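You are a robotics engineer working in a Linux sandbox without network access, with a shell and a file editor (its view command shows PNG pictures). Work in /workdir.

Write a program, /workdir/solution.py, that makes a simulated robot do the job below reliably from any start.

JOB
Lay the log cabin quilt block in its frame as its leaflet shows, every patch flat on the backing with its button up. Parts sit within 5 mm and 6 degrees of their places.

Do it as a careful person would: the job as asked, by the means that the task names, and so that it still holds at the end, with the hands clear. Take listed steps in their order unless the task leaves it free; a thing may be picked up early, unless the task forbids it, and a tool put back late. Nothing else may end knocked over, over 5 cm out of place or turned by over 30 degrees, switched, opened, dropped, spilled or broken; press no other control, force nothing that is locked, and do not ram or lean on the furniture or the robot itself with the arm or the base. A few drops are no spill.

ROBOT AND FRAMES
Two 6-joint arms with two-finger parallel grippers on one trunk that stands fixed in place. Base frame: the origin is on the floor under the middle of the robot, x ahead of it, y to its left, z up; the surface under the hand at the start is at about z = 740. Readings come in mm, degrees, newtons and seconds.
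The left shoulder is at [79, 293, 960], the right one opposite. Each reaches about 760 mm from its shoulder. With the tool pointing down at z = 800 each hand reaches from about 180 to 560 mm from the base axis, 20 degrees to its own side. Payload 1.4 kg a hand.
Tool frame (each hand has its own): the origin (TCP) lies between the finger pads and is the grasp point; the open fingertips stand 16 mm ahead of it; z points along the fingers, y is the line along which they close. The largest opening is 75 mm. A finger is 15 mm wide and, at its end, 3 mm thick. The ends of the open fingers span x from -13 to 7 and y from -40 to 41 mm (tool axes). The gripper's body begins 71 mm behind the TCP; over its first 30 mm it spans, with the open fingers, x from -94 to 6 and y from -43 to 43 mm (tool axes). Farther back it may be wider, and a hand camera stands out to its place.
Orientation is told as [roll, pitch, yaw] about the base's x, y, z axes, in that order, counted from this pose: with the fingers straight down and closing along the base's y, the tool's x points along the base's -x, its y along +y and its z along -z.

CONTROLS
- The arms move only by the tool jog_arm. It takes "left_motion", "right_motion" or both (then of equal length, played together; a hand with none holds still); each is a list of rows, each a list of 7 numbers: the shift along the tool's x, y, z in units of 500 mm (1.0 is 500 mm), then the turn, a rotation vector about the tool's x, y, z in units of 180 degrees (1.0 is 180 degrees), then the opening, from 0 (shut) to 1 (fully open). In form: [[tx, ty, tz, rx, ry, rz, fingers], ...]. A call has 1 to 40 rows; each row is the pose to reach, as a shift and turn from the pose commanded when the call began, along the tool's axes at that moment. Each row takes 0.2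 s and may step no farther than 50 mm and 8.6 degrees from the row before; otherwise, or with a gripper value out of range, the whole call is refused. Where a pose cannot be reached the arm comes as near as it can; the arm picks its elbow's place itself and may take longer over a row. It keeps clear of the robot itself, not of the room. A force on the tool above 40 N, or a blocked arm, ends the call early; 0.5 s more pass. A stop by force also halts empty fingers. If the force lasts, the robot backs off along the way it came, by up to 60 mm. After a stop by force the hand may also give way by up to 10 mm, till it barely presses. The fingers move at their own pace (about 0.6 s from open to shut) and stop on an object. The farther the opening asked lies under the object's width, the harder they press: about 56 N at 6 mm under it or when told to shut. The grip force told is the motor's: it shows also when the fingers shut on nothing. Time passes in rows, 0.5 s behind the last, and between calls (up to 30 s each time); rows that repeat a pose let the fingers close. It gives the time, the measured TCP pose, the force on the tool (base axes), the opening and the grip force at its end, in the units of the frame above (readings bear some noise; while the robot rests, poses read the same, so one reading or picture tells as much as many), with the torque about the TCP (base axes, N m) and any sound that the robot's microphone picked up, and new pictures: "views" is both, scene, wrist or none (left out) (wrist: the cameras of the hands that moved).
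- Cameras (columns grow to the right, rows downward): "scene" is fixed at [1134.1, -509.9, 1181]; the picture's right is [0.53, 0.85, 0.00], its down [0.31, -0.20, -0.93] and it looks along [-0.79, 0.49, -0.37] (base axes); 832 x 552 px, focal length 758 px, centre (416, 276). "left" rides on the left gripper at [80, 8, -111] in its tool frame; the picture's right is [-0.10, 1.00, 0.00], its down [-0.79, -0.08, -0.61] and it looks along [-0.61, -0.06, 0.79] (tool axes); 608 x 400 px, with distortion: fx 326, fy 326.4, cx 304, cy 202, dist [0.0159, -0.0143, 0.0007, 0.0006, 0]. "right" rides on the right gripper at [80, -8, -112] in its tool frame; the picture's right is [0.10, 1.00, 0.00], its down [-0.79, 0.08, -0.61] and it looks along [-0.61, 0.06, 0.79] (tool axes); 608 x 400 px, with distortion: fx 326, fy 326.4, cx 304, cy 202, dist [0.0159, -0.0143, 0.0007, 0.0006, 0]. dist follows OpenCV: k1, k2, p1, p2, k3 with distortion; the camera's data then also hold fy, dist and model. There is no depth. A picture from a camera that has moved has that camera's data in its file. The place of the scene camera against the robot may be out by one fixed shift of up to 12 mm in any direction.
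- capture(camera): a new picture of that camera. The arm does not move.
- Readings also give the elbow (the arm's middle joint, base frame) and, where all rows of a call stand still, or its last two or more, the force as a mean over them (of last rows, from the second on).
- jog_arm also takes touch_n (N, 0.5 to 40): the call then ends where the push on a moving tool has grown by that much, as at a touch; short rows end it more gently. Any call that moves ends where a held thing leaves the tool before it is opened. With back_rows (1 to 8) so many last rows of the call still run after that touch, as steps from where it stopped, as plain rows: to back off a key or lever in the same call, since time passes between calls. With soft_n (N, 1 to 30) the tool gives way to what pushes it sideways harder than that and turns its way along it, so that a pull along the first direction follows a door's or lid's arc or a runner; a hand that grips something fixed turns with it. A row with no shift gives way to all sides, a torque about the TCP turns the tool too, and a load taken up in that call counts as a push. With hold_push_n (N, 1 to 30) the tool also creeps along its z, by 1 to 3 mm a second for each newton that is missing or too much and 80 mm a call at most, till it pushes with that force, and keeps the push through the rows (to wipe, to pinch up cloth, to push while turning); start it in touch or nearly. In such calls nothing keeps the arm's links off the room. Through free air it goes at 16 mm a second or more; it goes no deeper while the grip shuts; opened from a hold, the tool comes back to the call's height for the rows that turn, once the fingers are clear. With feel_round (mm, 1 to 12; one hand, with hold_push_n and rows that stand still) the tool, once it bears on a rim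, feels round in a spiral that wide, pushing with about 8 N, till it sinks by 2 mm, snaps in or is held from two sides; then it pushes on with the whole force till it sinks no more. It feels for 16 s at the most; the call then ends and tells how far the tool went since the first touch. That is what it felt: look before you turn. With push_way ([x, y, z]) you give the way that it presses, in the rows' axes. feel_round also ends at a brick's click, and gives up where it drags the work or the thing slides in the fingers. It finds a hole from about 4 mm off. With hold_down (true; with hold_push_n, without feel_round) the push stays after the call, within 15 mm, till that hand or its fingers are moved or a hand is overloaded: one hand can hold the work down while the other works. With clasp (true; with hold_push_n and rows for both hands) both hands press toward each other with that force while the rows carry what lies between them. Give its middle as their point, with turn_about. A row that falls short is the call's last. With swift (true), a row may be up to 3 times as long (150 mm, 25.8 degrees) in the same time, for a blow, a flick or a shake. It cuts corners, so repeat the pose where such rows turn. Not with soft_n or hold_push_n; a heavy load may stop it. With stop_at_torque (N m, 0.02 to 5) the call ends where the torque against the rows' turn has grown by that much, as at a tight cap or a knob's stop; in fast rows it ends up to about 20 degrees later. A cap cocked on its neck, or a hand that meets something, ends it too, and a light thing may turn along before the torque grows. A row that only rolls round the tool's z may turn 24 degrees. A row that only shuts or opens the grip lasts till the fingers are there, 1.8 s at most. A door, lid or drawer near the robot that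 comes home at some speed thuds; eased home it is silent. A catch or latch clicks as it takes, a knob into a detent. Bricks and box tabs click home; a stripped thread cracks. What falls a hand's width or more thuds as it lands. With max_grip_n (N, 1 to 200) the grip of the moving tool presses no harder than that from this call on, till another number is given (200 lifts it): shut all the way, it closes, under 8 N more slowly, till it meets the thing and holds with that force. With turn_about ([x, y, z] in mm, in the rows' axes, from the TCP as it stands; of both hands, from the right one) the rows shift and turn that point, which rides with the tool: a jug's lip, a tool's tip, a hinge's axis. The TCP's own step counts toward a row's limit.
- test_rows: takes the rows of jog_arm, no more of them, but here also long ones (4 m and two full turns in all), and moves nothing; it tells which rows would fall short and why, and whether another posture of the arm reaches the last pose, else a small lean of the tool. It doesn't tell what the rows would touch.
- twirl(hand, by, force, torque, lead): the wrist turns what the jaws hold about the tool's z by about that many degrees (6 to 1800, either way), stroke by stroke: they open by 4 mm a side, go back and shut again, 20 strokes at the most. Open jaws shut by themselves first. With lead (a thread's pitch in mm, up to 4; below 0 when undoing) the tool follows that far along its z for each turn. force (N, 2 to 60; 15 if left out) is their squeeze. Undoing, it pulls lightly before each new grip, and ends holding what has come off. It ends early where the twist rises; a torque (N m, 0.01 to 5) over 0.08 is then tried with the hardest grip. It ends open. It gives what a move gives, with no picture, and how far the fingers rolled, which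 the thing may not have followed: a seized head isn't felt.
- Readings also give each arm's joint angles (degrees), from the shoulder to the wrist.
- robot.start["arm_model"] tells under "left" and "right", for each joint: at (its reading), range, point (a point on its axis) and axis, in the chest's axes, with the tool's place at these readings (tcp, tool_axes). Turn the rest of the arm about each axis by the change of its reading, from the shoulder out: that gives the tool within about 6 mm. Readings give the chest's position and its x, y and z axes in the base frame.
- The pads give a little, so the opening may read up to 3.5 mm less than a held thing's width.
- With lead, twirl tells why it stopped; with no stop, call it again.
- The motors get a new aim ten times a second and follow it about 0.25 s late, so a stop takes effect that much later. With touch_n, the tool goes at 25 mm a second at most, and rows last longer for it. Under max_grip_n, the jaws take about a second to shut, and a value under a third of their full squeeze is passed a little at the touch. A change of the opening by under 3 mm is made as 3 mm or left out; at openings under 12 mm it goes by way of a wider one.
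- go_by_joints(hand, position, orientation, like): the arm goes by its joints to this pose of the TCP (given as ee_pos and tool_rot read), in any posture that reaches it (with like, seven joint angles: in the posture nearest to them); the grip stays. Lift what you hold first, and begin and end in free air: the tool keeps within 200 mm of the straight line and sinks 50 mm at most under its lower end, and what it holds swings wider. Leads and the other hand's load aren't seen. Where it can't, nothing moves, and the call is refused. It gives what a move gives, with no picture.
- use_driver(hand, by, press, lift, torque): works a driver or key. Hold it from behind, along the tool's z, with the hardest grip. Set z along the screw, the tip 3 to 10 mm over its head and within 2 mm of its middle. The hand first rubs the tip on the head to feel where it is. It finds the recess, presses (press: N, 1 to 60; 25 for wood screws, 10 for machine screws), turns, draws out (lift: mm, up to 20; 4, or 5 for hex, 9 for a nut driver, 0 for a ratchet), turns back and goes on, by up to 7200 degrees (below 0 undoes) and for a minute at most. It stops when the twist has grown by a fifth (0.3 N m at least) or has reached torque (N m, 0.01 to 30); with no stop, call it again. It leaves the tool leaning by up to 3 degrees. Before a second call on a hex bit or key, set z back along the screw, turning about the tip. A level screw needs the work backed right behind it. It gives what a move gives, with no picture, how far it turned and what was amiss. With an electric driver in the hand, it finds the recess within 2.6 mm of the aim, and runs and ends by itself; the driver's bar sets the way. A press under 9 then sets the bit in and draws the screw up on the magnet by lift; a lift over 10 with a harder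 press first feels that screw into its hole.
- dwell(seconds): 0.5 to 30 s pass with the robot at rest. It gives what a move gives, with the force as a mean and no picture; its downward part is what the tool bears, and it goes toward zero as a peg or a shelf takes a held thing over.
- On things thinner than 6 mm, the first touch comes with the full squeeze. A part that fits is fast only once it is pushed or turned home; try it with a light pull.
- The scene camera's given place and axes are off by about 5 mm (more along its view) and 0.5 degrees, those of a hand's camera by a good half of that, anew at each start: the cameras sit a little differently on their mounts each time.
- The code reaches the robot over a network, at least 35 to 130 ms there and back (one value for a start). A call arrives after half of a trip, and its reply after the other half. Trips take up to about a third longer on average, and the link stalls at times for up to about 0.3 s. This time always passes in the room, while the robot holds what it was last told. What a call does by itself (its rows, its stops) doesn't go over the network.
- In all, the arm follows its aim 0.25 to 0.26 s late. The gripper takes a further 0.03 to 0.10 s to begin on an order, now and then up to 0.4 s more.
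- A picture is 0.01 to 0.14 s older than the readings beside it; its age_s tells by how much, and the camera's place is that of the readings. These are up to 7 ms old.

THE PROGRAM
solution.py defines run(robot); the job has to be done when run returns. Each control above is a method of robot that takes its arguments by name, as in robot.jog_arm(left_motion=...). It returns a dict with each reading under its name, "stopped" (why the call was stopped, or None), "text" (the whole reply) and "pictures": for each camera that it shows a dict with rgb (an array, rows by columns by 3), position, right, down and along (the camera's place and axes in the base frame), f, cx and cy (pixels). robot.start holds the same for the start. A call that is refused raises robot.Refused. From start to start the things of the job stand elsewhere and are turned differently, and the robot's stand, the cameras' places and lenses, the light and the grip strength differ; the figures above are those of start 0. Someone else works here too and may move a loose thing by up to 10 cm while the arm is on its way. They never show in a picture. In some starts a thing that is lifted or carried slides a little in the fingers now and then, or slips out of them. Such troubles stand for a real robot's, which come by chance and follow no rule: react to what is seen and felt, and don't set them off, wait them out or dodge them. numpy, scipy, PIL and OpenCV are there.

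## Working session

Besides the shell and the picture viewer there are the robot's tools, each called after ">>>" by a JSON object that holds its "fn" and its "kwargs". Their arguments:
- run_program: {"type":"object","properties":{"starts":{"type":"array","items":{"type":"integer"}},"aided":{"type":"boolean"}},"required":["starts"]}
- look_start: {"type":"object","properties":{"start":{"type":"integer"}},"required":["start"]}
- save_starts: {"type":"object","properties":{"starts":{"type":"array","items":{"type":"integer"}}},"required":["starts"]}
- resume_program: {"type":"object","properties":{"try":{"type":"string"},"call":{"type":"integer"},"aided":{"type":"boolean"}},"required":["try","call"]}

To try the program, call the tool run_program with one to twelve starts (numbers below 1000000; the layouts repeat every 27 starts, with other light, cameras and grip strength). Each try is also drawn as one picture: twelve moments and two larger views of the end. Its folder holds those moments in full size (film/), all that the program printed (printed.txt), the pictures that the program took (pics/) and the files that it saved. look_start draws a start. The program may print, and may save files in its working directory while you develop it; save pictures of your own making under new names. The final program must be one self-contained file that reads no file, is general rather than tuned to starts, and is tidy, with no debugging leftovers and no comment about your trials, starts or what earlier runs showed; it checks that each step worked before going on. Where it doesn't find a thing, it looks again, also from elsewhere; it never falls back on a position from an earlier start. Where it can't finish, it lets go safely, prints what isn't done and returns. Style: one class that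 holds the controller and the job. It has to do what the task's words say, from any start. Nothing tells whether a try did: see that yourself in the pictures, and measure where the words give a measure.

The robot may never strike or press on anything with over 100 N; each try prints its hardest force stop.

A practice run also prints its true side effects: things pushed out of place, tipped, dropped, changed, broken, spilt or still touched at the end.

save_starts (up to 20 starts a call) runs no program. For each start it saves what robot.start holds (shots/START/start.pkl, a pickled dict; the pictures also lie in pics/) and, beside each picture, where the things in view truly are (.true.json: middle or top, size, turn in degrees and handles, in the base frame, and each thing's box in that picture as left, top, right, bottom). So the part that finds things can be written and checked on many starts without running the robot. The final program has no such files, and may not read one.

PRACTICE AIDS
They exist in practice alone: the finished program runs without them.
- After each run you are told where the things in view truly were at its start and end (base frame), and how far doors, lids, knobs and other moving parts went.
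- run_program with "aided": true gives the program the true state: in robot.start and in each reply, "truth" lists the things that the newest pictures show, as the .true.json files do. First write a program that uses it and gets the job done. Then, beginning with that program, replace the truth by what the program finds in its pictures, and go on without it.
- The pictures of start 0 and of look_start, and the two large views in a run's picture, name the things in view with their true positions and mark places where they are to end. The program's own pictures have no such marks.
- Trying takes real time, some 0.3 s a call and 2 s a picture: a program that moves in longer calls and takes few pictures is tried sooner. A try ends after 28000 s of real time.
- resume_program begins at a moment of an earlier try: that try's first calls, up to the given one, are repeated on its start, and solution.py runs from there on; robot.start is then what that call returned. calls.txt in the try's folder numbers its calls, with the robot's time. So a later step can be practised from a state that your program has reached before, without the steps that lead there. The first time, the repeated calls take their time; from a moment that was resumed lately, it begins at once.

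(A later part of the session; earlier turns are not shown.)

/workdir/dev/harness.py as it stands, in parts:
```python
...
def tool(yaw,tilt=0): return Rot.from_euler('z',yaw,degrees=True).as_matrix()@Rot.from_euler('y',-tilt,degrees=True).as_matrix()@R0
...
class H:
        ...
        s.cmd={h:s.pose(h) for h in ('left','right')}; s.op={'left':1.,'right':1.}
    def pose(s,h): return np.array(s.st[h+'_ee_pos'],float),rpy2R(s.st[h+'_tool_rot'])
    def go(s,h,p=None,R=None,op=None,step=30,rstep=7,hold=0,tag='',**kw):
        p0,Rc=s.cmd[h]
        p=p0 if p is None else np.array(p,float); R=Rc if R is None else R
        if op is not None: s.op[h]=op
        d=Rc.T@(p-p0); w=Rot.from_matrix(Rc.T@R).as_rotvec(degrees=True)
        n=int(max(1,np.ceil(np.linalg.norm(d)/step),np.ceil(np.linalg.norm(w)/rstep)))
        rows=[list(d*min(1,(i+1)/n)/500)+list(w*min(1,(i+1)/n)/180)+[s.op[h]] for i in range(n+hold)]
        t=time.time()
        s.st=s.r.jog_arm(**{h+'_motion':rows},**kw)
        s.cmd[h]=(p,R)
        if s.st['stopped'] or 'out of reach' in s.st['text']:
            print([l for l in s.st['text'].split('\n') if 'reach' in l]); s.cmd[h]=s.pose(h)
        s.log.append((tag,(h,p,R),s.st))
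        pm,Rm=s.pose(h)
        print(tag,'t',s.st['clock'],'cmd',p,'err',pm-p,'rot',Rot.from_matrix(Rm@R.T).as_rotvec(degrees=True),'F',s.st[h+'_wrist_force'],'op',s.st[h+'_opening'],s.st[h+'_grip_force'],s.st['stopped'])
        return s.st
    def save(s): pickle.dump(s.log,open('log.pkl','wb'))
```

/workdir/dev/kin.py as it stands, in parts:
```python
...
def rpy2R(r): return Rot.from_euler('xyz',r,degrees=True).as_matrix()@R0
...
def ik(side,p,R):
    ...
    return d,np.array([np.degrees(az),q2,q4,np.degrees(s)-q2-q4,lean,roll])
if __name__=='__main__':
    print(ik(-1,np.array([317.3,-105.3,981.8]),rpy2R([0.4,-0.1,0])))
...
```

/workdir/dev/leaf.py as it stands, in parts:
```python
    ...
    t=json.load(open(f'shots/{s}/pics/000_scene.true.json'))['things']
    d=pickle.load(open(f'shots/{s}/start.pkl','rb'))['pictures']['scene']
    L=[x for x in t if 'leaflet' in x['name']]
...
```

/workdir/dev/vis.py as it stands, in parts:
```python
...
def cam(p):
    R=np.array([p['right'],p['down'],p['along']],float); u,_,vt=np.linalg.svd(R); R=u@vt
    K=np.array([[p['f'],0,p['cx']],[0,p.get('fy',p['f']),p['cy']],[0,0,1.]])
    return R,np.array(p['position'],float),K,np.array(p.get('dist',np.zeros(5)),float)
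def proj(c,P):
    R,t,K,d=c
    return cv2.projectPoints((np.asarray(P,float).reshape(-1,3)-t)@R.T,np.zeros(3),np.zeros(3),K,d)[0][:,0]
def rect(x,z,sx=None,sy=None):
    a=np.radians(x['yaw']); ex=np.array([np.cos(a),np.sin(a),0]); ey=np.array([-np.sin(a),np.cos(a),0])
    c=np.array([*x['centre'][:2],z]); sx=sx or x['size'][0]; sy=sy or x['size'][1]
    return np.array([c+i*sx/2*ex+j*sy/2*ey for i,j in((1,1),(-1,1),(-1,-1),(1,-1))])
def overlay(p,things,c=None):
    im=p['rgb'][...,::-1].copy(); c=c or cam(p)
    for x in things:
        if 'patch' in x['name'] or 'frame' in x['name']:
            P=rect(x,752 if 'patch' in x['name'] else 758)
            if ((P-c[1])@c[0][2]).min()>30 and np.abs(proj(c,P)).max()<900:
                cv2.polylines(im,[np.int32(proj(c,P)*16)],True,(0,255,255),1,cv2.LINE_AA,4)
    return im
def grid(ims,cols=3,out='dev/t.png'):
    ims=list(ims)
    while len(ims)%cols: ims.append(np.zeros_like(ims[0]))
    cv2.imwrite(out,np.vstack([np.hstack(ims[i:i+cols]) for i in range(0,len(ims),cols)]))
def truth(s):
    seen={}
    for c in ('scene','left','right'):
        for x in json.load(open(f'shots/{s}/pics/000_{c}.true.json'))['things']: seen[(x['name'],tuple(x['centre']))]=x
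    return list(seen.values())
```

View /workdir/dev/t.png

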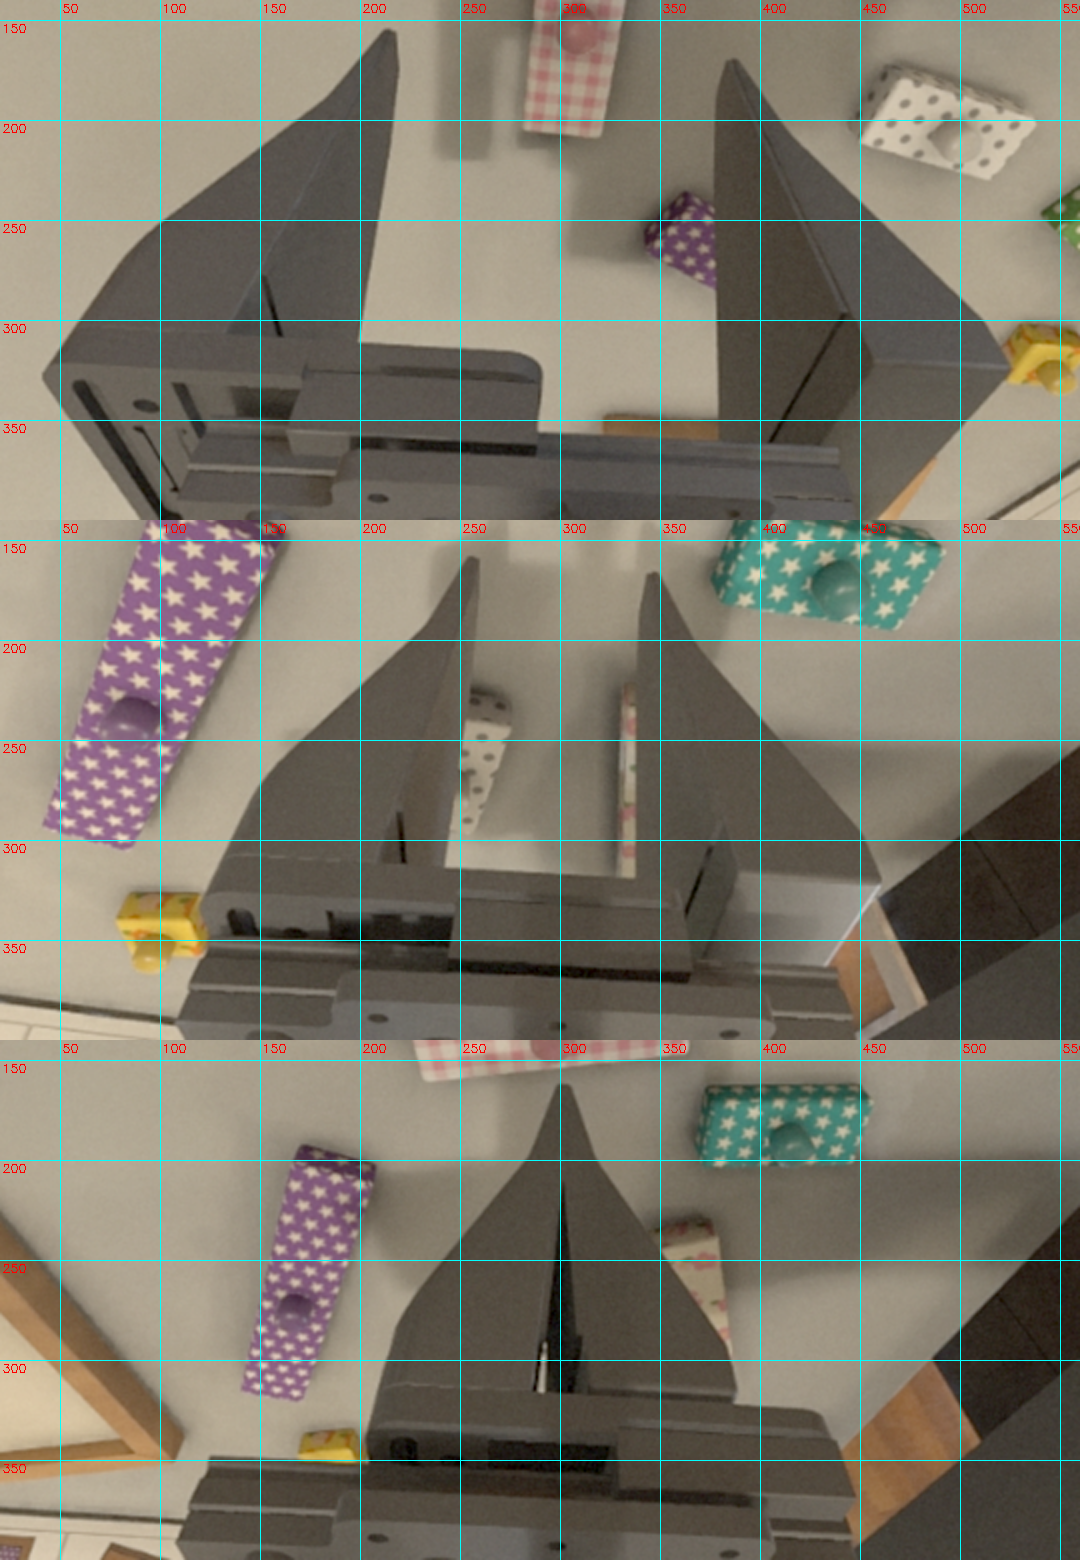

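```bash
cd /workdir; cat > dev/finger.py <<'E'
import sys; sys.path.insert(0,'dev')
from vis import *
from kin import *
from scipy.optimize import least_squares
from scipy.ndimage import map_coordinates
np.set_printoptions(precision=1,suppress=True,linewidth=200)
def mount(r,h):
    c=cam(r['pictures'][h]); R=rpy2R(r[h+'_tool_rot']); return (c[0]@R,R.T@(c[1]-r[h+'_ee_pos']),c[2],c[3])
d=pickle.load(open('shots/0/start.pkl','rb')); M={h:mount(d,h) for h in('left','right')}
obs={-1:[[(219,175),(259,178),(302,181)],[(199,311),(242,313),(287,316)],[(214,154.5),(255.5,158),(300,162)],[(183,189),(232,192),(284.5,197.5)],[(85,265),(150,271),(221,279)],[(41,327),(120,329),(205,331)]],
 1:[[(377,190),(339,186)],[(378.5,322),(337,318)],[(386,169),(346,165.5),(304,162)],[(414,208),(367,203),(319,200)],[(510,298),(445,292),(380,288)],[(526,324),(460,321),(388,316)]]}
V={}
for sg,vs in obs.items():
    V[sg]=[]
    for v in vs:
        f=lambda X:np.concatenate([proj(M['right'],X+[0,sg*o/2,0])[0]-p for o,p in zip((74.9,38,0),v)])
        r=least_squares(f,np.zeros(3)); V[sg].append(r.x); print(sg,r.x,r.fun)
    V[sg]=np.array([V[sg][i] for i in (1,0,2,3,4,5)])
# edge fit over all images
data=[]
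for s in range(40):
    d=pickle.load(open(f'shots/{s}/start.pkl','rb'))
    for h in('left','right'): data.append(((s,h),d[h+'_opening'],d['pictures'][h]['rgb']))
for run in (6,7,8):
    for t,c,r in pickle.load(open(f'runs/00{run}_start0/log.pkl','rb'))[1:]:
        for h in('left','right'):
            if h in r.get('pictures',{}): data.append(((0,h),r[h+'_opening'],r['pictures'][h]['rgb']))
G=[np.log(cv2.GaussianBlur(x[2].astype('f4').max(2),(0,0),.8)+10) for x in data]
keys=sorted(set(x[0] for x in data)); off={k:np.zeros(6) for k in keys}
V=np.array([V[-1],V[1]]); V0=V.copy()
T=np.linspace(.12,.88,8)
def pts(V,op):
    W=V+np.array([-1,1])[:,None,None]*np.array([0,op/2,0])
    return W[:,:-1,None]*(1-T[:,None])+W[:,1:,None]*T[:,None],W
def camk(h,o):
    R,t,K,dd=M[h]; return (R@Rot.from_rotvec(o[3:],degrees=True).as_matrix(),t+o[:3],K,dd)
def edges(i,rad):
    k,op,_=data[i]; P,W=pts(V,op); c=camk(k[1],off[k]); uv=proj(c,P).reshape(2,5,8,2); w=proj(c,W).reshape(2,6,2)
    t=np.diff(w,axis=1); t/=np.linalg.norm(t,axis=2,keepdims=True)
    n=np.stack([t[...,1],-t[...,0]],-1)*np.array([-1,1])[:,None,None]; n=np.repeat(n[:,:,None],8,2).reshape(-1,2); uv=uv.reshape(-1,2)
    s=np.arange(-rad,rad+.01,.25); q=uv[:,None]+s[:,None]*n[:,None]
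    g=np.gradient(map_coordinates(G[i],[q[...,1],q[...,0]],order=1,mode='nearest'),axis=1)*4
    g=cv2.GaussianBlur(g,(7,1),2)
    j=g.argmax(1); ok=(g.max(1)>.08)&(j>0)&(j<len(s)-1)
    if op<20: ok&=np.repeat(np.tile(np.arange(5)>1,2),8)
    return uv+s[j][:,None]*n,n,ok
def res(i,E,Vv,o):
    k,op,_=data[i]; e,n,ok=E
    return ((proj(camk(k[1],o),pts(Vv,op)[0])-e)*n).sum(1)[ok]
for it,rad in enumerate([22,14,8,5,3,3,3,3]):
    E=[edges(i,rad) for i in range(len(data))]
    for k in keys:
        I=[i for i in range(len(data)) if data[i][0]==k]
        off[k]=least_squares(lambda o:np.concatenate([res(i,E[i],V,o) for i in I]+[o/[3,3,3,.3,.3,.3]*.7]),off[k],loss='soft_l1',f_scale=.7).x
    m=np.mean([off[k][:3] for k in keys],0)
    for k in keys: off[k][:3]-=m
    V=V-m; V0=V0-m
    if it>1:
        r=least_squares(lambda v:np.concatenate([res(i,E[i],v.reshape(V.shape),off[data[i][0]]) for i in range(len(data))]+[(v-V0.ravel())*.5]),V.ravel(),loss='soft_l1',f_scale=.5,max_nfev=6); V=r.x.reshape(V.shape)
        print(it,m,np.median(np.abs(r.fun)))
print(V)
for h in M:
    O=np.array([off[k] for k in keys if k[1]==h]); O[:,:3]=O[:,:3]@M[h][0].T
    print(h,'mean',O.mean(0),'sd',O.std(0),'max',np.abs(O).max(0), off[(0,h)])
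pickle.dump((V,off,M),open('dev/finger.pkl','wb'))
E
time python3 dev/finger.py
```

```text
-1 [-3.6 -2.2 11. ] [-0.4 -0.4  0.8 -0.  -0.4  0.4]
-1 [-45.5  -4.4 -31. ] [-0.2 -0.1  0.5  0.3 -0.2 -0.2]
-1 [ 5.9 -4.  12. ] [-0.4 -0.   0.8  0.2 -0.4 -0.1]
-1 [  5.9  -9.6 -14.4] [-0.5 -0.2  1.   0.8 -0.5 -0.7]
-1 [  4.1 -25.9 -51.7] [-1.1  2.4  1.9  0.6 -0.8 -3.1]
-1 [  5.3 -26.  -70. ] [-0.8 -2.3  1.9  0.1 -1.1  2.3]
1 [-7.4 -3.  14.9] [ 0.  -0.4 -0.   0.4]
1 [-45.6  -1.5 -31. ] [ 0.  -0.8 -0.   0.8]
1 [ 4.9 -1.9 14. ] [ 0.  -0.  -0.1  0.1  0.  -0. ]
1 [  4.5   3.8 -12.7] [-0.2 -0.6  0.4  0.7 -0.2 -0.1]
1 [  7.9  18.8 -55.5] [-0.5 -1.1  1.1  0.7 -0.6  0.3]
1 [  6.8  19.9 -63.4] [ 0.4  0.5 -0.7 -0.6  0.4  0.1]
2 [-0.  0. -0.] 0.32150493903328003
3 [-0.1 -0.1  0.1] 0.282623243522304
4 [0.3 0.1 0.1] 0.2530945774069038
5 [ 0.1 -1.7 -0.1] 0.19627980883685942
6 [-0.  -0.6  0.1] 0.22668839275629338
7 [ 0.2 -0.1  0.1] 0.2380604125902896
[[[-43.5  -2.6 -29.9]
  [ -6.4  -0.7  11.5]
  [  7.9  -1.8  16. ]
  [  6.5  -8.4 -13.6]
  [  5.7 -24.8 -50.3]
  [  6.3 -24.4 -65.3]]

 [[-43.4   0.7 -29.8]
  [ -6.5  -1.6  12.7]
  [  7.   -0.3  17.7]
  [  7.1   5.8 -13.5]
  [  7.4  22.9 -53.8]
  [  8.3  24.  -62.3]]]
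left mean [ 0.   1.8  0.  -0.4  0.   0. ] sd [1.8 1.6 3.5 0.2 0.2 0.2] max [4.7 5.2 7.4 0.9 0.7 0.4] [-0.8 -2.9  1.8  0.1  0.7  0.4]
right mean [ 0.3 -1.8 -0.  -0.   0.5  0.3] sd [1.8 1.8 2.8 0.2 0.2 0.2] max [4.1 5.6 6.  0.6 0.8 0.8] [ 2.5  2.3  0.7 -0.2  0.5 -0. ]
real	0m16.151s
user	0m19.092s
sys	0m0.681s
```

```bash
cd /workdir; cat > dev/tex0.py <<'E'
import sys; sys.path.insert(0,'dev')
from vis import *
from kin import *
from scipy.optimize import minimize
np.set_printoptions(precision=1,suppress=True,linewidth=200)
V,off,M=pickle.load(open('dev/finger.pkl','rb'))
def truecam(r,h,s):
    R,t,K,d=M[h]; o=off[(s,h)]; Rm=R@Rot.from_rotvec(o[3:],degrees=True).as_matrix(); tm=t+o[:3]
    Rt=rpy2R(r[h+'_tool_rot']); p=np.array(r[h+'_ee_pos'])
    m=np.ones((400,608),np.uint8)
    W=V+np.array([-1,1])[:,None,None]*np.array([0,r[h+'_opening']/2,0])
    for w in W:
        uv=proj((Rm,tm,K,d),w); uv=np.vstack([uv,[uv[-1,0],400],[uv[0,0],400]]); cv2.fillPoly(m,[np.int32(uv)],0)
    m[305:,90:520]=0
    return (Rm@Rt.T,p+Rt@tm,K,d),cv2.erode(m,np.ones((7,7),np.uint8)),p
def corr(c,p,e):
    dR=Rot.from_rotvec(e[3:],degrees=True).as_matrix(); return (c[0]@dR.T,p+dR@(c[1]-p)+e[:3],c[2],c[3])
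def patches(s): return [x for x in truth(s) if 'patch' in x['name']]
if __name__=='__main__':
    TH=patches(0); out=[]
    L=pickle.load(open('runs/008_start0/log.pkl','rb'))
    e=np.zeros(6); last=None
    for tag,cm,r in L:
        if tag!='tex': continue
        h=cm[0]; c,m,p=truecam(r,h,0); rgb=r['pictures'][h]['rgb']
        if h!=last: e=np.zeros(6)
        last=h
        f=cv2.GaussianBlur(rgb.astype('f4'),(0,0),.8)+4; ch=f/f.sum(2,keepdims=True); ch-=np.median(ch[m>0],0)
        fg=np.linalg.norm(ch,axis=2)>.035
        fg=cv2.morphologyEx(np.uint8(fg),cv2.MORPH_CLOSE,cv2.getStructuringElement(2,(15,15))).astype('f4')*2-1
        fg=cv2.GaussianBlur(fg*m,(0,0),1)
        use=[x for i,x in enumerate(TH) if i not in(2,6) and np.linalg.norm(np.array(x['centre'])-p)<200 and ((rect(x,745)-c[1])@c[0][2]).min()>60]
        def cost(e):
            cc=corr(c,p,e); im=np.zeros((400,608),np.uint8)
            for x in use:
                uv=proj(cc,np.vstack([rect(x,740.5,29.5,x['size'][1]-.5),rect(x,752,29.5,x['size'][1]-.5)]))
                if np.abs(uv-300).max()<500: cv2.fillConvexPoly(im,cv2.convexHull(np.int32(uv*16)),255,cv2.LINE_AA,4)
            return -(im*fg).sum()/255+((e/[6,6,6,3,3,3])**2).sum()*20
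        best=min((minimize(cost,e0,method='Powell',options=dict(xtol=.02,ftol=1e-4)) for e0 in(e,np.zeros(6))),key=lambda r:r.fun); e=best.x
        print(h,p,r[h+'_tool_rot'][2],e); out.append((corr(c,p,e),m,r['pictures'][h],h,p,c))
    pickle.dump(out,open('dev/tex0.pkl','wb'))
    grid([cv2.resize(overlay(o[2],TH,o[0]),None,fx=.6,fy=.6,interpolation=cv2.INTER_AREA) for o in out],5)
E
time python3 dev/tex0.py
```

```text
right [ 385.7 -109.2  799.2] 110.7 [  5.3 -10.8  -0.7  -2.8   3.4   1.3]
right [ 424.8 -210.8  798. ] -68.6 [-0.8 -0.6  6.7  2.4  3.4  0.3]
right [ 457.8 -140.6  800.8] 20.8 [-1.4 -7.3  9.3 -2.8  3.4  0.1]
right [295.6 -88.2 798.7] 103.7 [  5.7 -15.8   0.4  -0.    0.9  -0.1]
right [ 338.  -186.8  799.2] -59.2 [-1.6 -1.1 -2.9  0.2  0.3  2.3]
right [ 364.3 -127.7  800.7] 13.9 [ 2.7 -8.6  0.5 -0.4  4.   0.6]
right [348.   -0.8 804. ] 28.9 [  6.2 -11.2  -3.2  -2.    2.5   0.9]
right [340.3   4.3 803.6] 38.6 [  7.2 -13.1  -2.9  -2.1   2.9   0.7]
right [329.5 -69.6 795. ] -49.0 [ 3.2 -7.5 -0.5  0.   3.7  1.6]
right [432.5  -9.8 797.8] 10.2 [ 1.1 -8.2 -4.  -0.9  4.   1.7]
right [394.5  12.3 793.8] 60.4 [  5.8 -13.7  -4.2  -2.4   2.8   0.7]
right [415.3 -56.8 801.1] -49.1 [-0.8 -8.2 -2.6 -0.5  2.   1.6]
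right [476.8 -19.4 806.7] -15.3 [-23.9  10.   -6.2  -2.1   2.9   3. ]
right [474.9 -10.1 794.2] -48.8 [-11.8   2.2  -4.1  -1.5   1.3   2.3]
right [477.7  -9.  799.6] -28.0 [-25.9  10.4  -7.6  -2.5   1.6   2.9]
left [445.8 105.9 801.1] -10.6 [ 3.1  6.6 -2.9  2.2  2.5 -0.6]
left [381.2  66.2 797.5] -99.7 [ 5.5 10.  -3.5  3.2  0.7 -0.4]
left [471.6  70.4 802.8] -71.3 [ 4.5  7.6 -4.1  2.   2.4 -0.5]
left [507.1 103.8 802.3] -20.5 [-10.6   5.8  -7.2   2.3   2.2  -1. ]
left [353.5  92.8 796.7] -20.2 [ 3.4  9.1 -3.   3.8  1.6 -0. ]
left [285.2  60.9 798.7] -109.6 [ 10.3  -6.7 -32.6   4.9 -11.8  14.1]
left [337.5 151.9 797.6] 49.6 [ 0.4  4.7 -2.4  2.   3.  -0.8]
left [253.7  31.  800.6] -27.6 [ 7.5 12.5 -3.   3.8  1.2 -0.7]
left [258.4  78.3 798.6] 9.6 [ 4.6  6.8 -0.9  5.2  3.2 -2.1]
real	0m8.058s
user	0m8.165s
sys	0m0.088s
```

View /workdir/dev/t.png

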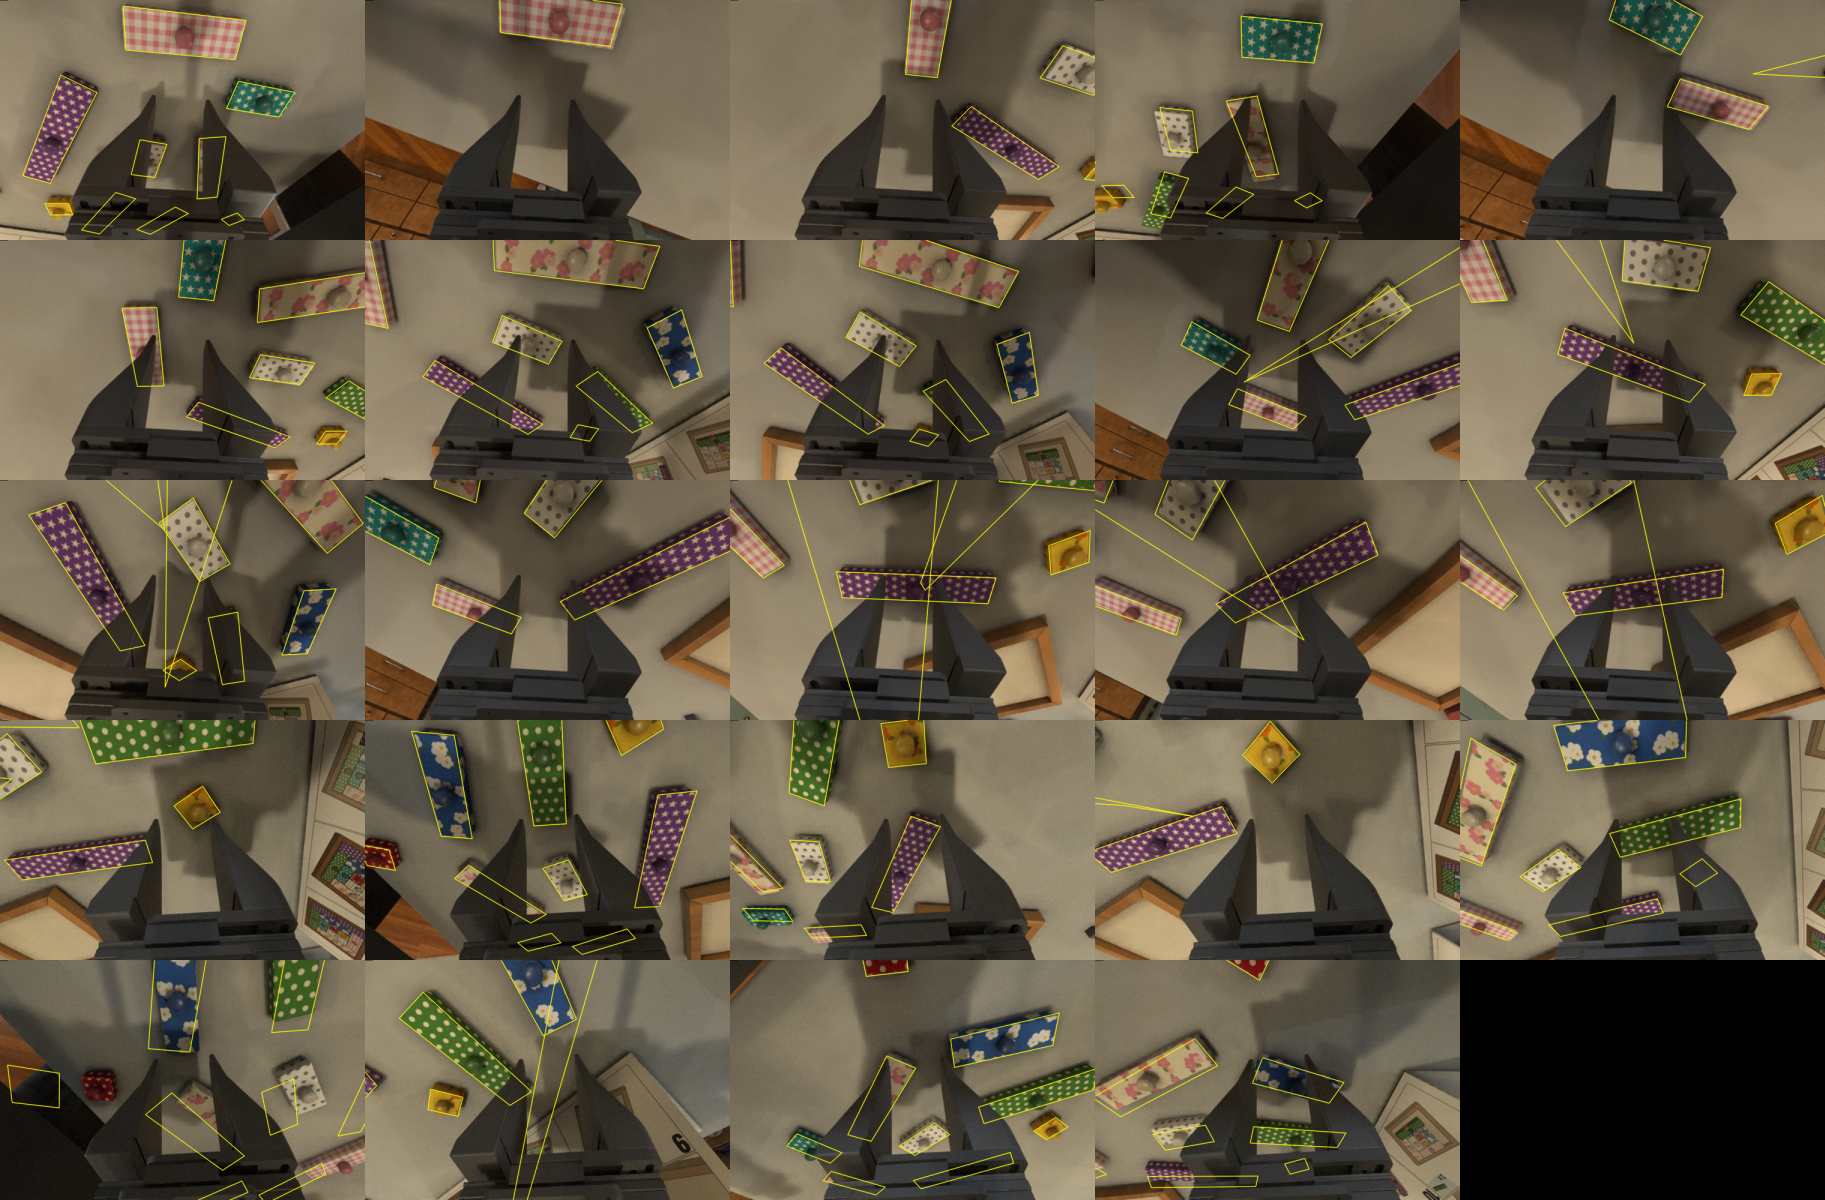

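```bash
cd /workdir; df -h . | tail -1
cat > dev/collect.py <<'E'
class H2(H):
    def to(s,h,p,yaw,tilt=0,op=None,**kw):
        side=1 if h=='left' else -1
        p0,Rc=s.pose(h); e0=np.array(s.st[h+'_tool_rot'],float); p=np.array(p,float)
        az=lambda p:np.degrees(np.arctan2(p[1]-300*side,p[0]-60))
        wrap=lambda a:(a+180)%360-180
        e0[2]=az(p0)+wrap(e0[2]-az(p0)); e1=np.array([0,-tilt,az(p)+wrap(yaw-az(p))])
        if op is not None: s.op[h]=op
        if abs(e1[2]-e0[2])>165:
            s.to(h,(p+p0)/2,(e0[2]+e1[2])/2,tilt); return s.to(h,p,yaw,tilt,**kw)
        n=int(max(1,np.ceil(np.linalg.norm(p-p0)/30),np.ceil(np.linalg.norm(e1-e0)/7)))
        rows=[list(Rc.T@(p-p0)*f/500)+list(Rot.from_matrix(Rc.T@rpy2R(e0+(e1-e0)*f)).as_rotvec(degrees=True)/180)+[s.op[h]] for f in np.arange(1,n+1)/n]
        s.st=s.r.jog_arm(**{h+'_motion':rows},**kw); s.log.append(('tex',(h,p,yaw,tilt),s.st))
        if s.st['stopped'] or 'out of reach' in s.st['text']: print(h,p,yaw,tilt,[l[:150] for l in s.st['text'].split('\n') if 'reach' in l or 'stopped' in l])
def ok(side,p,yaw,tilt=0):
    d,q=ik(side,np.array(p,float),tool(yaw,tilt)); return d<511 and abs(q[5])<110 and abs(q[3])<86
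def run(robot):
    h=H2(robot); T=robot.start['truth']; T=T['things'] if isinstance(T,dict) else T
    leaf=[x for x in T if 'leaflet' in x['name']]
    def clear(p):
        if not leaf: return True
        c=leaf[0]['centre']; return p[1]<c[1]-96-70 or p[0]<c[0]-210-110
    try:
        for A,side,other in (('right',-1,'left'),('left',1,'right')):
            h.to(other,[230,-side*380,980],0)
            h.to(A,[330,side*130,860],-side*25,op=.4)
            for x in sorted([x for x in T if 'patch' in x['name'] or 'frame' in x['name']],key=lambda x:x['centre'][0]):
                c=np.array(x['centre']); az=np.degrees(np.arctan2(c[1]-300*side,c[0]-60))
                if 'frame' in x['name']:
                    for back,z,tilt,dy in((-150,850,15,0),(-120,820,30,0),(-110,810,35,10),(-60,810,35,-10),(0,830,0,-60),(0,830,0,60),(0,790,0,0),(-50,790,0,30),(50,790,0,-90)):
                        p=[c[0]+back*np.cos(np.radians(az)),c[1]+back*np.sin(np.radians(az)),z]
                        if ok(side,p,az+dy,tilt) and clear(p): h.to(A,p,az+dy,tilt,views='wrist')
                    continue
                for dy in (-70,0,70):
                    a=np.radians(az+dy); p=[c[0]+25*np.cos(a),c[1]+25*np.sin(a),815]
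                    if p[0]>250 and ok(side,p,az+dy) and clear(p) and (c[1]*side>-60): h.to(A,p,az+dy,views='wrist')
            h.to(A,[330,side*130,860],-side*25)
    finally: h.save()
E
(cat dev/harness.py; sed -n '/^def ik/,/^    return d,/p' dev/kin.py; cat dev/collect.py) > solution.py
```

```text
/dev/vda        252G  1.8G   80G   3% /
```

>>> {"fn": "run_program", "kwargs": {"starts": [17,23,20], "aided": true}}

```text
start 17: the program ran to its end; ended at 89 s after 35 calls; force stops 1, the hardest at 44 N; side effects: cabin frame on the floor; patch white on the floor; patch teal on the floor; patch blue on the floor; patch pink on the floor; patch purple on the floor; picture: runs/009_start17/film.png
truly, at the start (base frame, mm): quilt block frame middle [710.0, -121.0, 749.0], turned 176.0 degrees; square patch middle [415.0, 24.0, 753.0], turned 101.0 degrees; square patch middle [304.0, 56.0, 753.0], turned 118.0 degrees; strip patch middle [369.0, -190.0, 753.0], turned -96.0 degrees; strip patch middle [602.0, 63.0, 753.0], turned 81.0 degrees; strip patch middle [476.0, -193.0, 753.0], turned -133.0 degrees; strip patch middle [453.0, -66.0, 753.0], turned 1.0 degrees; strip patch middle [241.0, -55.0, 753.0], turned -9.0 degrees; strip patch middle [410.0, 128.0, 753.0], turned 70.0 degrees; strip patch middle [521.0, 43.0, 753.0], turned 11.0 degrees; quilt block leaflet middle [528.0, 281.0, 873.0], turned -1.0 degrees
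truly, at the end (base frame, mm): quilt block frame middle [1186.0, -447.0, 9.0], turned 3.0 degrees; square patch middle [209.0, -392.0, 753.0], turned 8.0 degrees; square patch middle [304.0, 56.0, 753.0], turned 118.0 degrees; strip patch middle [527.0, -553.0, 15.0], turned -93.0 degrees; strip patch middle [241.0, -429.0, 13.0], turned 77.0 degrees; strip patch middle [241.0, -55.0, 753.0], turned -9.0 degrees; strip patch middle [239.0, -393.0, 753.0], turned 8.0 degrees; strip patch middle [393.0, -666.0, 13.0], turned -34.0 degrees
right [405.48  47.12 815.  ] 112.3859549104511 0 ['right hand out of reach, approached as far as the arm can: row 7 (row 7: joint 4 at its end (1 is at the shoulder); short by 3.0 mm and 3.0 degrees)']
left [252.36 -77.27 815.  ] -62.9848228910919 0 ["left hand out of reach, approached as far as the arm can: row 10 (row 10: the arm would meet the robot's body; short by 13.0 mm and 2.0 degrees)"]
left [265.81 -51.95 815.  ] 7.015177108908098 0 ["left hand out of reach, approached as far as the arm can: row 1 (row 1: the arm would meet the robot's body; short by 12.0 mm and 6.0 degrees)"]
left [293.43  33.34 815.  ] -115.0 0 ['stopped in row 4 (left hand): the force on the tool passed its limit at 44 N (the readings are from after the stop); the commanded pose is now the mea']

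start 23: the program ran to its end; ended at 87 s after 33 calls; force stops 0; side effects: none; picture: runs/009_start23/film.png
truly, at the start (base frame, mm): quilt block frame middle [397.0, -129.0, 749.0], turned 132.0 degrees; square patch middle [267.0, 60.0, 753.0], turned 173.0 degrees; square patch middle [562.0, -199.0, 753.0], turned -152.0 degrees; strip patch middle [469.0, 232.0, 753.0], turned -160.0 degrees; strip patch middle [580.0, 277.0, 753.0], turned -78.0 degrees; strip patch middle [334.0, 272.0, 753.0], turned 95.0 degrees; strip patch middle [417.0, 47.0, 753.0], turned -90.0 degrees; strip patch middle [596.0, 175.0, 753.0], turned -26.0 degrees; strip patch middle [472.0, 111.0, 753.0], turned 96.0 degrees; strip patch middle [575.0, 54.0, 753.0], turned -93.0 degrees; thread guide bar middle [458.0, -370.0, 746.0], turned -90.0 degrees; cone stand base middle [587.0, -385.0, 748.0], turned -90.0 degrees; mast thumb nut middle [445.0, -495.0, 747.0], turned -90.0 degrees; spool pin middle [490.0, -550.0, 796.0], turned -90.0 degrees; spool pin middle [535.0, -550.0, 796.0], turned -90.0 degrees
truly, at the end (base frame, mm): quilt block frame middle [397.0, -129.0, 749.0], turned 132.0 degrees; square patch middle [267.0, 60.0, 753.0], turned 173.0 degrees; square patch middle [562.0, -199.0, 753.0], turned -152.0 degrees; strip patch middle [469.0, 232.0, 753.0], turned -160.0 degrees; strip patch middle [580.0, 277.0, 753.0], turned -78.0 degrees; strip patch middle [334.0, 272.0, 753.0], turned 95.0 degrees; strip patch middle [417.0, 47.0, 753.0], turned -90.0 degrees; strip patch middle [596.0, 175.0, 753.0], turned -26.0 degrees; strip patch middle [472.0, 111.0, 753.0], turned 96.0 degrees; strip patch middle [575.0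, 54.0, 753.0], turned -93.0 degrees; thread guide bar middle [458.0, -370.0, 746.0], turned -90.0 degrees; mast thumb nut middle [445.0, -495.0, 747.0], turned -90.0 degrees; spool pin middle [490.0, -550.0, 796.0], turned -90.0 degrees; spool pin middle [535.0, -550.0, 796.0], turned -90.0 degrees; cone stand base middle [587.0, -385.0, 748.0], turned -90.0 degrees; spool pin middle [580.0, -550.0, 796.0], turned -90.0 degrees

start 20: the program ran to its end; ended at 83 s after 30 calls; force stops 0; side effects: none; picture: runs/009_start20/film.png
truly, at the start (base frame, mm): quilt block frame middle [691.0, -58.0, 749.0], turned 84.0 degrees; square patch middle [303.0, -232.0, 753.0], turned 60.0 degrees; square patch middle [251.0, 183.0, 753.0], turned -45.0 degrees; strip patch middle [358.0, -96.0, 753.0], turned -79.0 degrees; strip patch middle [353.0, 77.0, 753.0], turned -103.0 degrees; strip patch middle [489.0, 38.0, 753.0], turned -30.0 degrees; strip patch middle [512.0, -85.0, 753.0], turned 3.0 degrees; strip patch middle [490.0, -222.0, 753.0], turned 165.0 degrees; strip patch middle [420.0, 57.0, 753.0], turned -2.0 degrees; strip patch middle [245.0, -9.0, 753.0], turned -5.0 degrees; quilt block leaflet middle [533.0, 277.0, 873.0], turned -1.0 degrees
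truly, at the end (base frame, mm): quilt block frame middle [691.0, -58.0, 749.0], turned 84.0 degrees; square patch middle [303.0, -232.0, 753.0], turned 60.0 degrees; square patch middle [251.0, 183.0, 753.0], turned -45.0 degrees; strip patch middle [358.0, -96.0, 753.0], turned -79.0 degrees; strip patch middle [353.0, 77.0, 753.0], turned -103.0 degrees; strip patch middle [489.0, 38.0, 753.0], turned -30.0 degrees; strip patch middle [512.0, -85.0, 753.0], turned 3.0 degrees; strip patch middle [490.0, -222.0, 753.0], turned 165.0 degrees; strip patch middle [420.0, 57.0, 753.0], turned -2.0 degrees; strip patch middle [245.0, -9.0, 753.0], turned -5.0 degrees; quilt block leaflet middle [522.0, 293.0, 873.0], turned -7.0 degrees
```

```bash
cd /workdir; python3 -c "
import pickle,numpy as np
np.set_printoptions(precision=0,suppress=True,linewidth=200)
L=pickle.load(open('runs/009_start17/log.pkl','rb'))
for t,c,r in L[20:30]:
    h=c[0]; print(h,np.array(c[1]),round(c[2]),'->',r[h+'_ee_pos'],r[h+'_tool_rot'],np.array(r[h+'_joint angles']),r['clock'],[l[:230] for l in r['text'].split('\n') if 'reach' in l or 'stop' in l or 'sound' in l])
L=pickle.load(open('runs/009_start20/log.pkl','rb'))
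for t,c,r in L[1:]:
    h=c[0]; T=r.get('truth') or []; T=T['things'] if isinstance(T,dict) else T
    if h=='left': print(h,np.array(c[1]),round(c[2]),[(x['centre'],x['yaw']) for x in T if 'leaf' in x['name']])
"
```

```text
right [ 594. -153.  820.] 15 -> [595.5, -153.4, 819.9] [-0.2, -29.9, 15.4] [15. 53.  0. 67. 30. 90.  0.] 55.9 []
right [ 604. -150.  810.] 25 -> [603.3, -151.1, 808.6] [-0.5, -34.8, 25.1] [14. 52.  0. 73. 21. 84. -9.] 56.8 []
right [ 652. -137.  810.] 5 -> [653.7, -137.6, 816.4] [0.6, -35.7, 5.6] [16. 66.  0. 44. 34. 96.  9.] 58.1 []
right [ 330. -130.  860.] 25 -> [331.7, -128.5, 858.6] [-0.3, 0.3, 24.7] [ 32.  26.   0. 101.  53.  90.   7.] 60.9 []
right [ 230. -380.  980.] 0 -> [228.5, -380.1, 978.3] [0.1, 0.8, -0.1] [-21.  -9.   0. 114.  76.  90. -20.] 63.4 []
left [330. 130. 860.] -25 -> [357.4, 156.0, 925.3] [7.0, -8.3, -20.2] [29. 16.  0. 98. 59. 98.  9.] 66.0 []
left [252. -77. 815.] -63 -> [293.6, -164.8, 912.9] [-1.6, -29.9, -61.0] [63. 39.  0. 69. 42. 89.  2.] 68.5 ["left hand out of reach, approached as far as the arm can: row 10 (row 10: the arm would meet the robot's body; short by 13.0 mm and 2.0 degrees)"]
left [266. -52. 815.] 7 -> [294.0, -165.1, 913.0] [-1.7, -29.8, -60.8] [63. 40.  0. 69. 42. 89.  2.] 69.3 ["left hand out of reach, approached as far as the arm can: row 1 (row 1: the arm would meet the robot's body; short by 12.0 mm and 6.0 degrees)"]
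left [293.  33. 815.] -115 -> [297.4, -155.1, 919.8] [-0.1, -31.3, -72.3] [61. 36.  0. 73. 40. 84. -9.] 70.5 ['stops so far: 1, the hardest at 44 N', 'stopped in row 4 (left hand): the force on the tool passed its limit at 44 N (the readings are from after the stop); the commanded pose is now the measured one']
left [322.  38. 815.] -45 -> [313.9, 46.7, 811.3] [0.2, 2.5, -46.2] [45. 40.  0. 91. 52. 90. -1.] 72.7 ['stops so far: 1, the hardest at 44 N']
left [230. 380. 980.] 0 [([522.0, 293.0, 873.0], -7.0)]
left [330. 130. 860.] -25 [([522.0, 293.0, 873.0], -7.0)]
left [258. -30. 815.] -59 [([522.0, 293.0, 873.0], -7.0)]
left [270.  -4. 815.] 11 [([522.0, 293.0, 873.0], -7.0)]
left [346.  53. 815.] -107 [([522.0, 293.0, 873.0], -7.0)]
left [373.  62. 815.] -37 [([522.0, 293.0, 873.0], -7.0)]
left [374.  91. 815.] 33 [([522.0, 293.0, 873.0], -7.0)]
left [414.  33. 815.] -104 [([522.0, 293.0, 873.0], -7.0)]
left [441.  43. 815.] -34 [([522.0, 293.0, 873.0], -7.0)]
left [440.  72. 815.] 36 [([522.0, 293.0, 873.0], -7.0)]
left [595.  -4. 810.] -20 [([522.0, 293.0, 873.0], -7.0)]
left [330. 130. 860.] -25 [([522.0, 293.0, 873.0], -7.0)]
```

View /workdir/runs/009_start17/film.png

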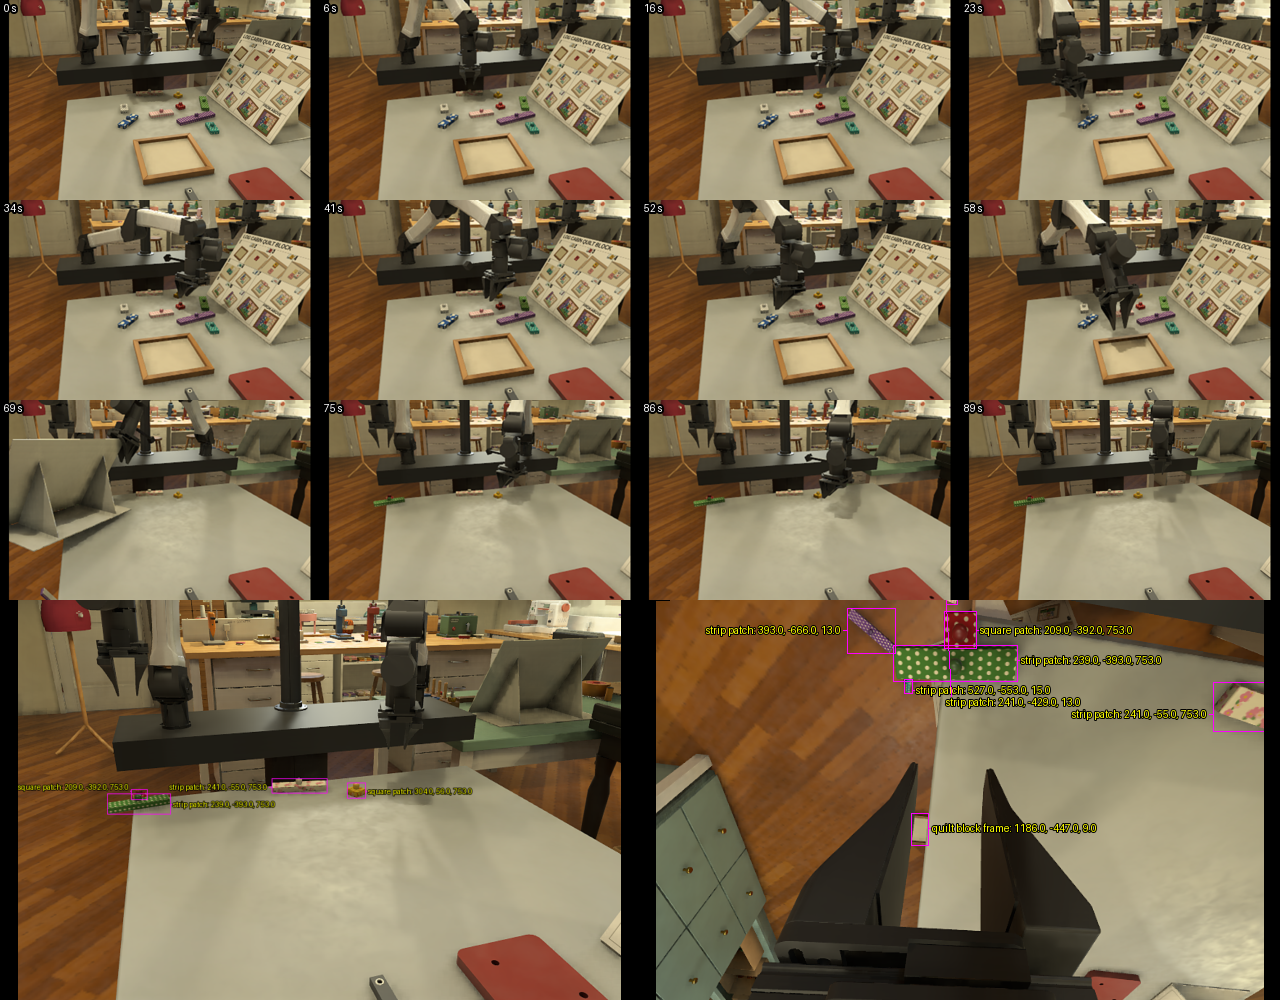

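```bash
cd /workdir
cat > dev/tex1.py <<'E'
import sys; sys.path.insert(0,'dev')
from tex0 import *
NAMES='red yellow white teal blue pink cream green purple'.split(); LEN=[30,30,60,60,90,90,120,120,150]
def sil(c,m,p,rgb,TH,e0s):
    f=cv2.GaussianBlur(rgb.astype('f4'),(0,0),.8)+4; ch=f/f.sum(2,keepdims=True); ch-=np.median(ch[m>0],0)
    g=f.mean(2); en=np.sqrt(cv2.GaussianBlur((g/cv2.GaussianBlur(g,(0,0),2)-1)**2*m,(0,0),2))
    fg=(np.linalg.norm(ch,axis=2)>.035)
    fg=cv2.morphologyEx(np.uint8(fg),cv2.MORPH_CLOSE,cv2.getStructuringElement(2,(11,11))).astype('f4')*2-1
    fg=cv2.GaussianBlur(fg*m,(0,0),1)
    use=[x for i,x in enumerate(TH) if i not in(2,6) and np.linalg.norm(np.array(x['centre'][:2])-p[:2])<220 and ((rect(x,745)-c[1])@c[0][2]).min()>60]
    def cost(e):
        cc=corr(c,p,e); im=np.zeros((400,608),np.uint8)
        for x in use:
            uv=proj(cc,np.vstack([rect(x,740.5,29.5,x['size'][1]-.5),rect(x,752,29.5,x['size'][1]-.5)]))
            if np.abs(uv-300).max()<500: cv2.fillConvexPoly(im,cv2.convexHull(np.int32(uv*16)),255,cv2.LINE_AA,4)
        return -(im*fg).sum()/255+((e/[6,6,3,2,2,2])**2).sum()*20
    return min((minimize(cost,e0,method='Powell',options=dict(xtol=.02,ftol=1e-4)) for e0 in e0s),key=lambda r:r.fun).x
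if __name__=='__main__':
    out=[]
    for run,s,n in(('008',0,19),('008',0,None),('009',17,24),('009',23,99),('009',20,99)):
        L=pickle.load(open(f'runs/{run}_start{s}/log.pkl','rb')); TH=patches(s); assert len(TH)==9
        L=L[:n] if n else L[-10:]
        last={}
        for tag,cm,r in L:
            if tag!='tex' or cm[0] not in r.get('pictures',{}): continue
            h=cm[0]; c,m,p=truecam(r,h,s); rgb=r['pictures'][h]['rgb']
            e=sil(c,m,p,rgb,TH,[np.zeros(6)]+([last[h]] if h in last else [])); last[h]=e
            out.append(dict(s=s,h=h,c=c,m=m,p=p,e=e,rgb=rgb,TH=TH,rot=r[h+'_tool_rot'],q=r[h+'_joint angles']))
    pickle.dump(out,open('dev/views.pkl','wb'))
    rows=[]
    for k in range(9):
        cand=[]
        for i,v in enumerate(out):
            x=v['TH'][k]; cc=corr(v['c'],v['p'],v['e']); a=np.radians(x['yaw'])
            u,w=np.meshgrid(np.arange(-80,80,.5),np.arange(20,-20,-.5))
            P=np.array([*x['centre'][:2],752])+u[...,None]*np.array([-np.sin(a),np.cos(a),0])+w[...,None]*np.array([-np.cos(a),-np.sin(a),0])
            if ((P-cc[1])@cc[0][2]).min()<40: continue
            uv=proj(cc,P).reshape(*u.shape,2).astype('f4'); mm=cv2.remap(v['m'],uv,None,0)
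            ins=(np.abs(u)<LEN[k]/2)&(np.abs(w)<15); d=P[40,160]-cc[1]
            cand.append((mm[ins].mean()**4*abs(d[2])/np.linalg.norm(d)**2,i,cv2.remap(v['rgb'][...,::-1].copy(),uv,None,1)))
        cand.sort(key=lambda c:-c[0]); row=[]
        for sc,i,im in cand[:5]:
            cv2.rectangle(im,(160-LEN[k],10),(160+LEN[k],70),(0,255,255),1); cv2.putText(im,f'{i} s{out[i]["s"]}',(0,10),0,.4,(0,0,255)); row.append(im)
        rows+=row
    grid(rows,5)
E
time python3 dev/tex1.py
```

```text
real	0m36.484s
user	0m34.408s
sys	0m1.901s
```

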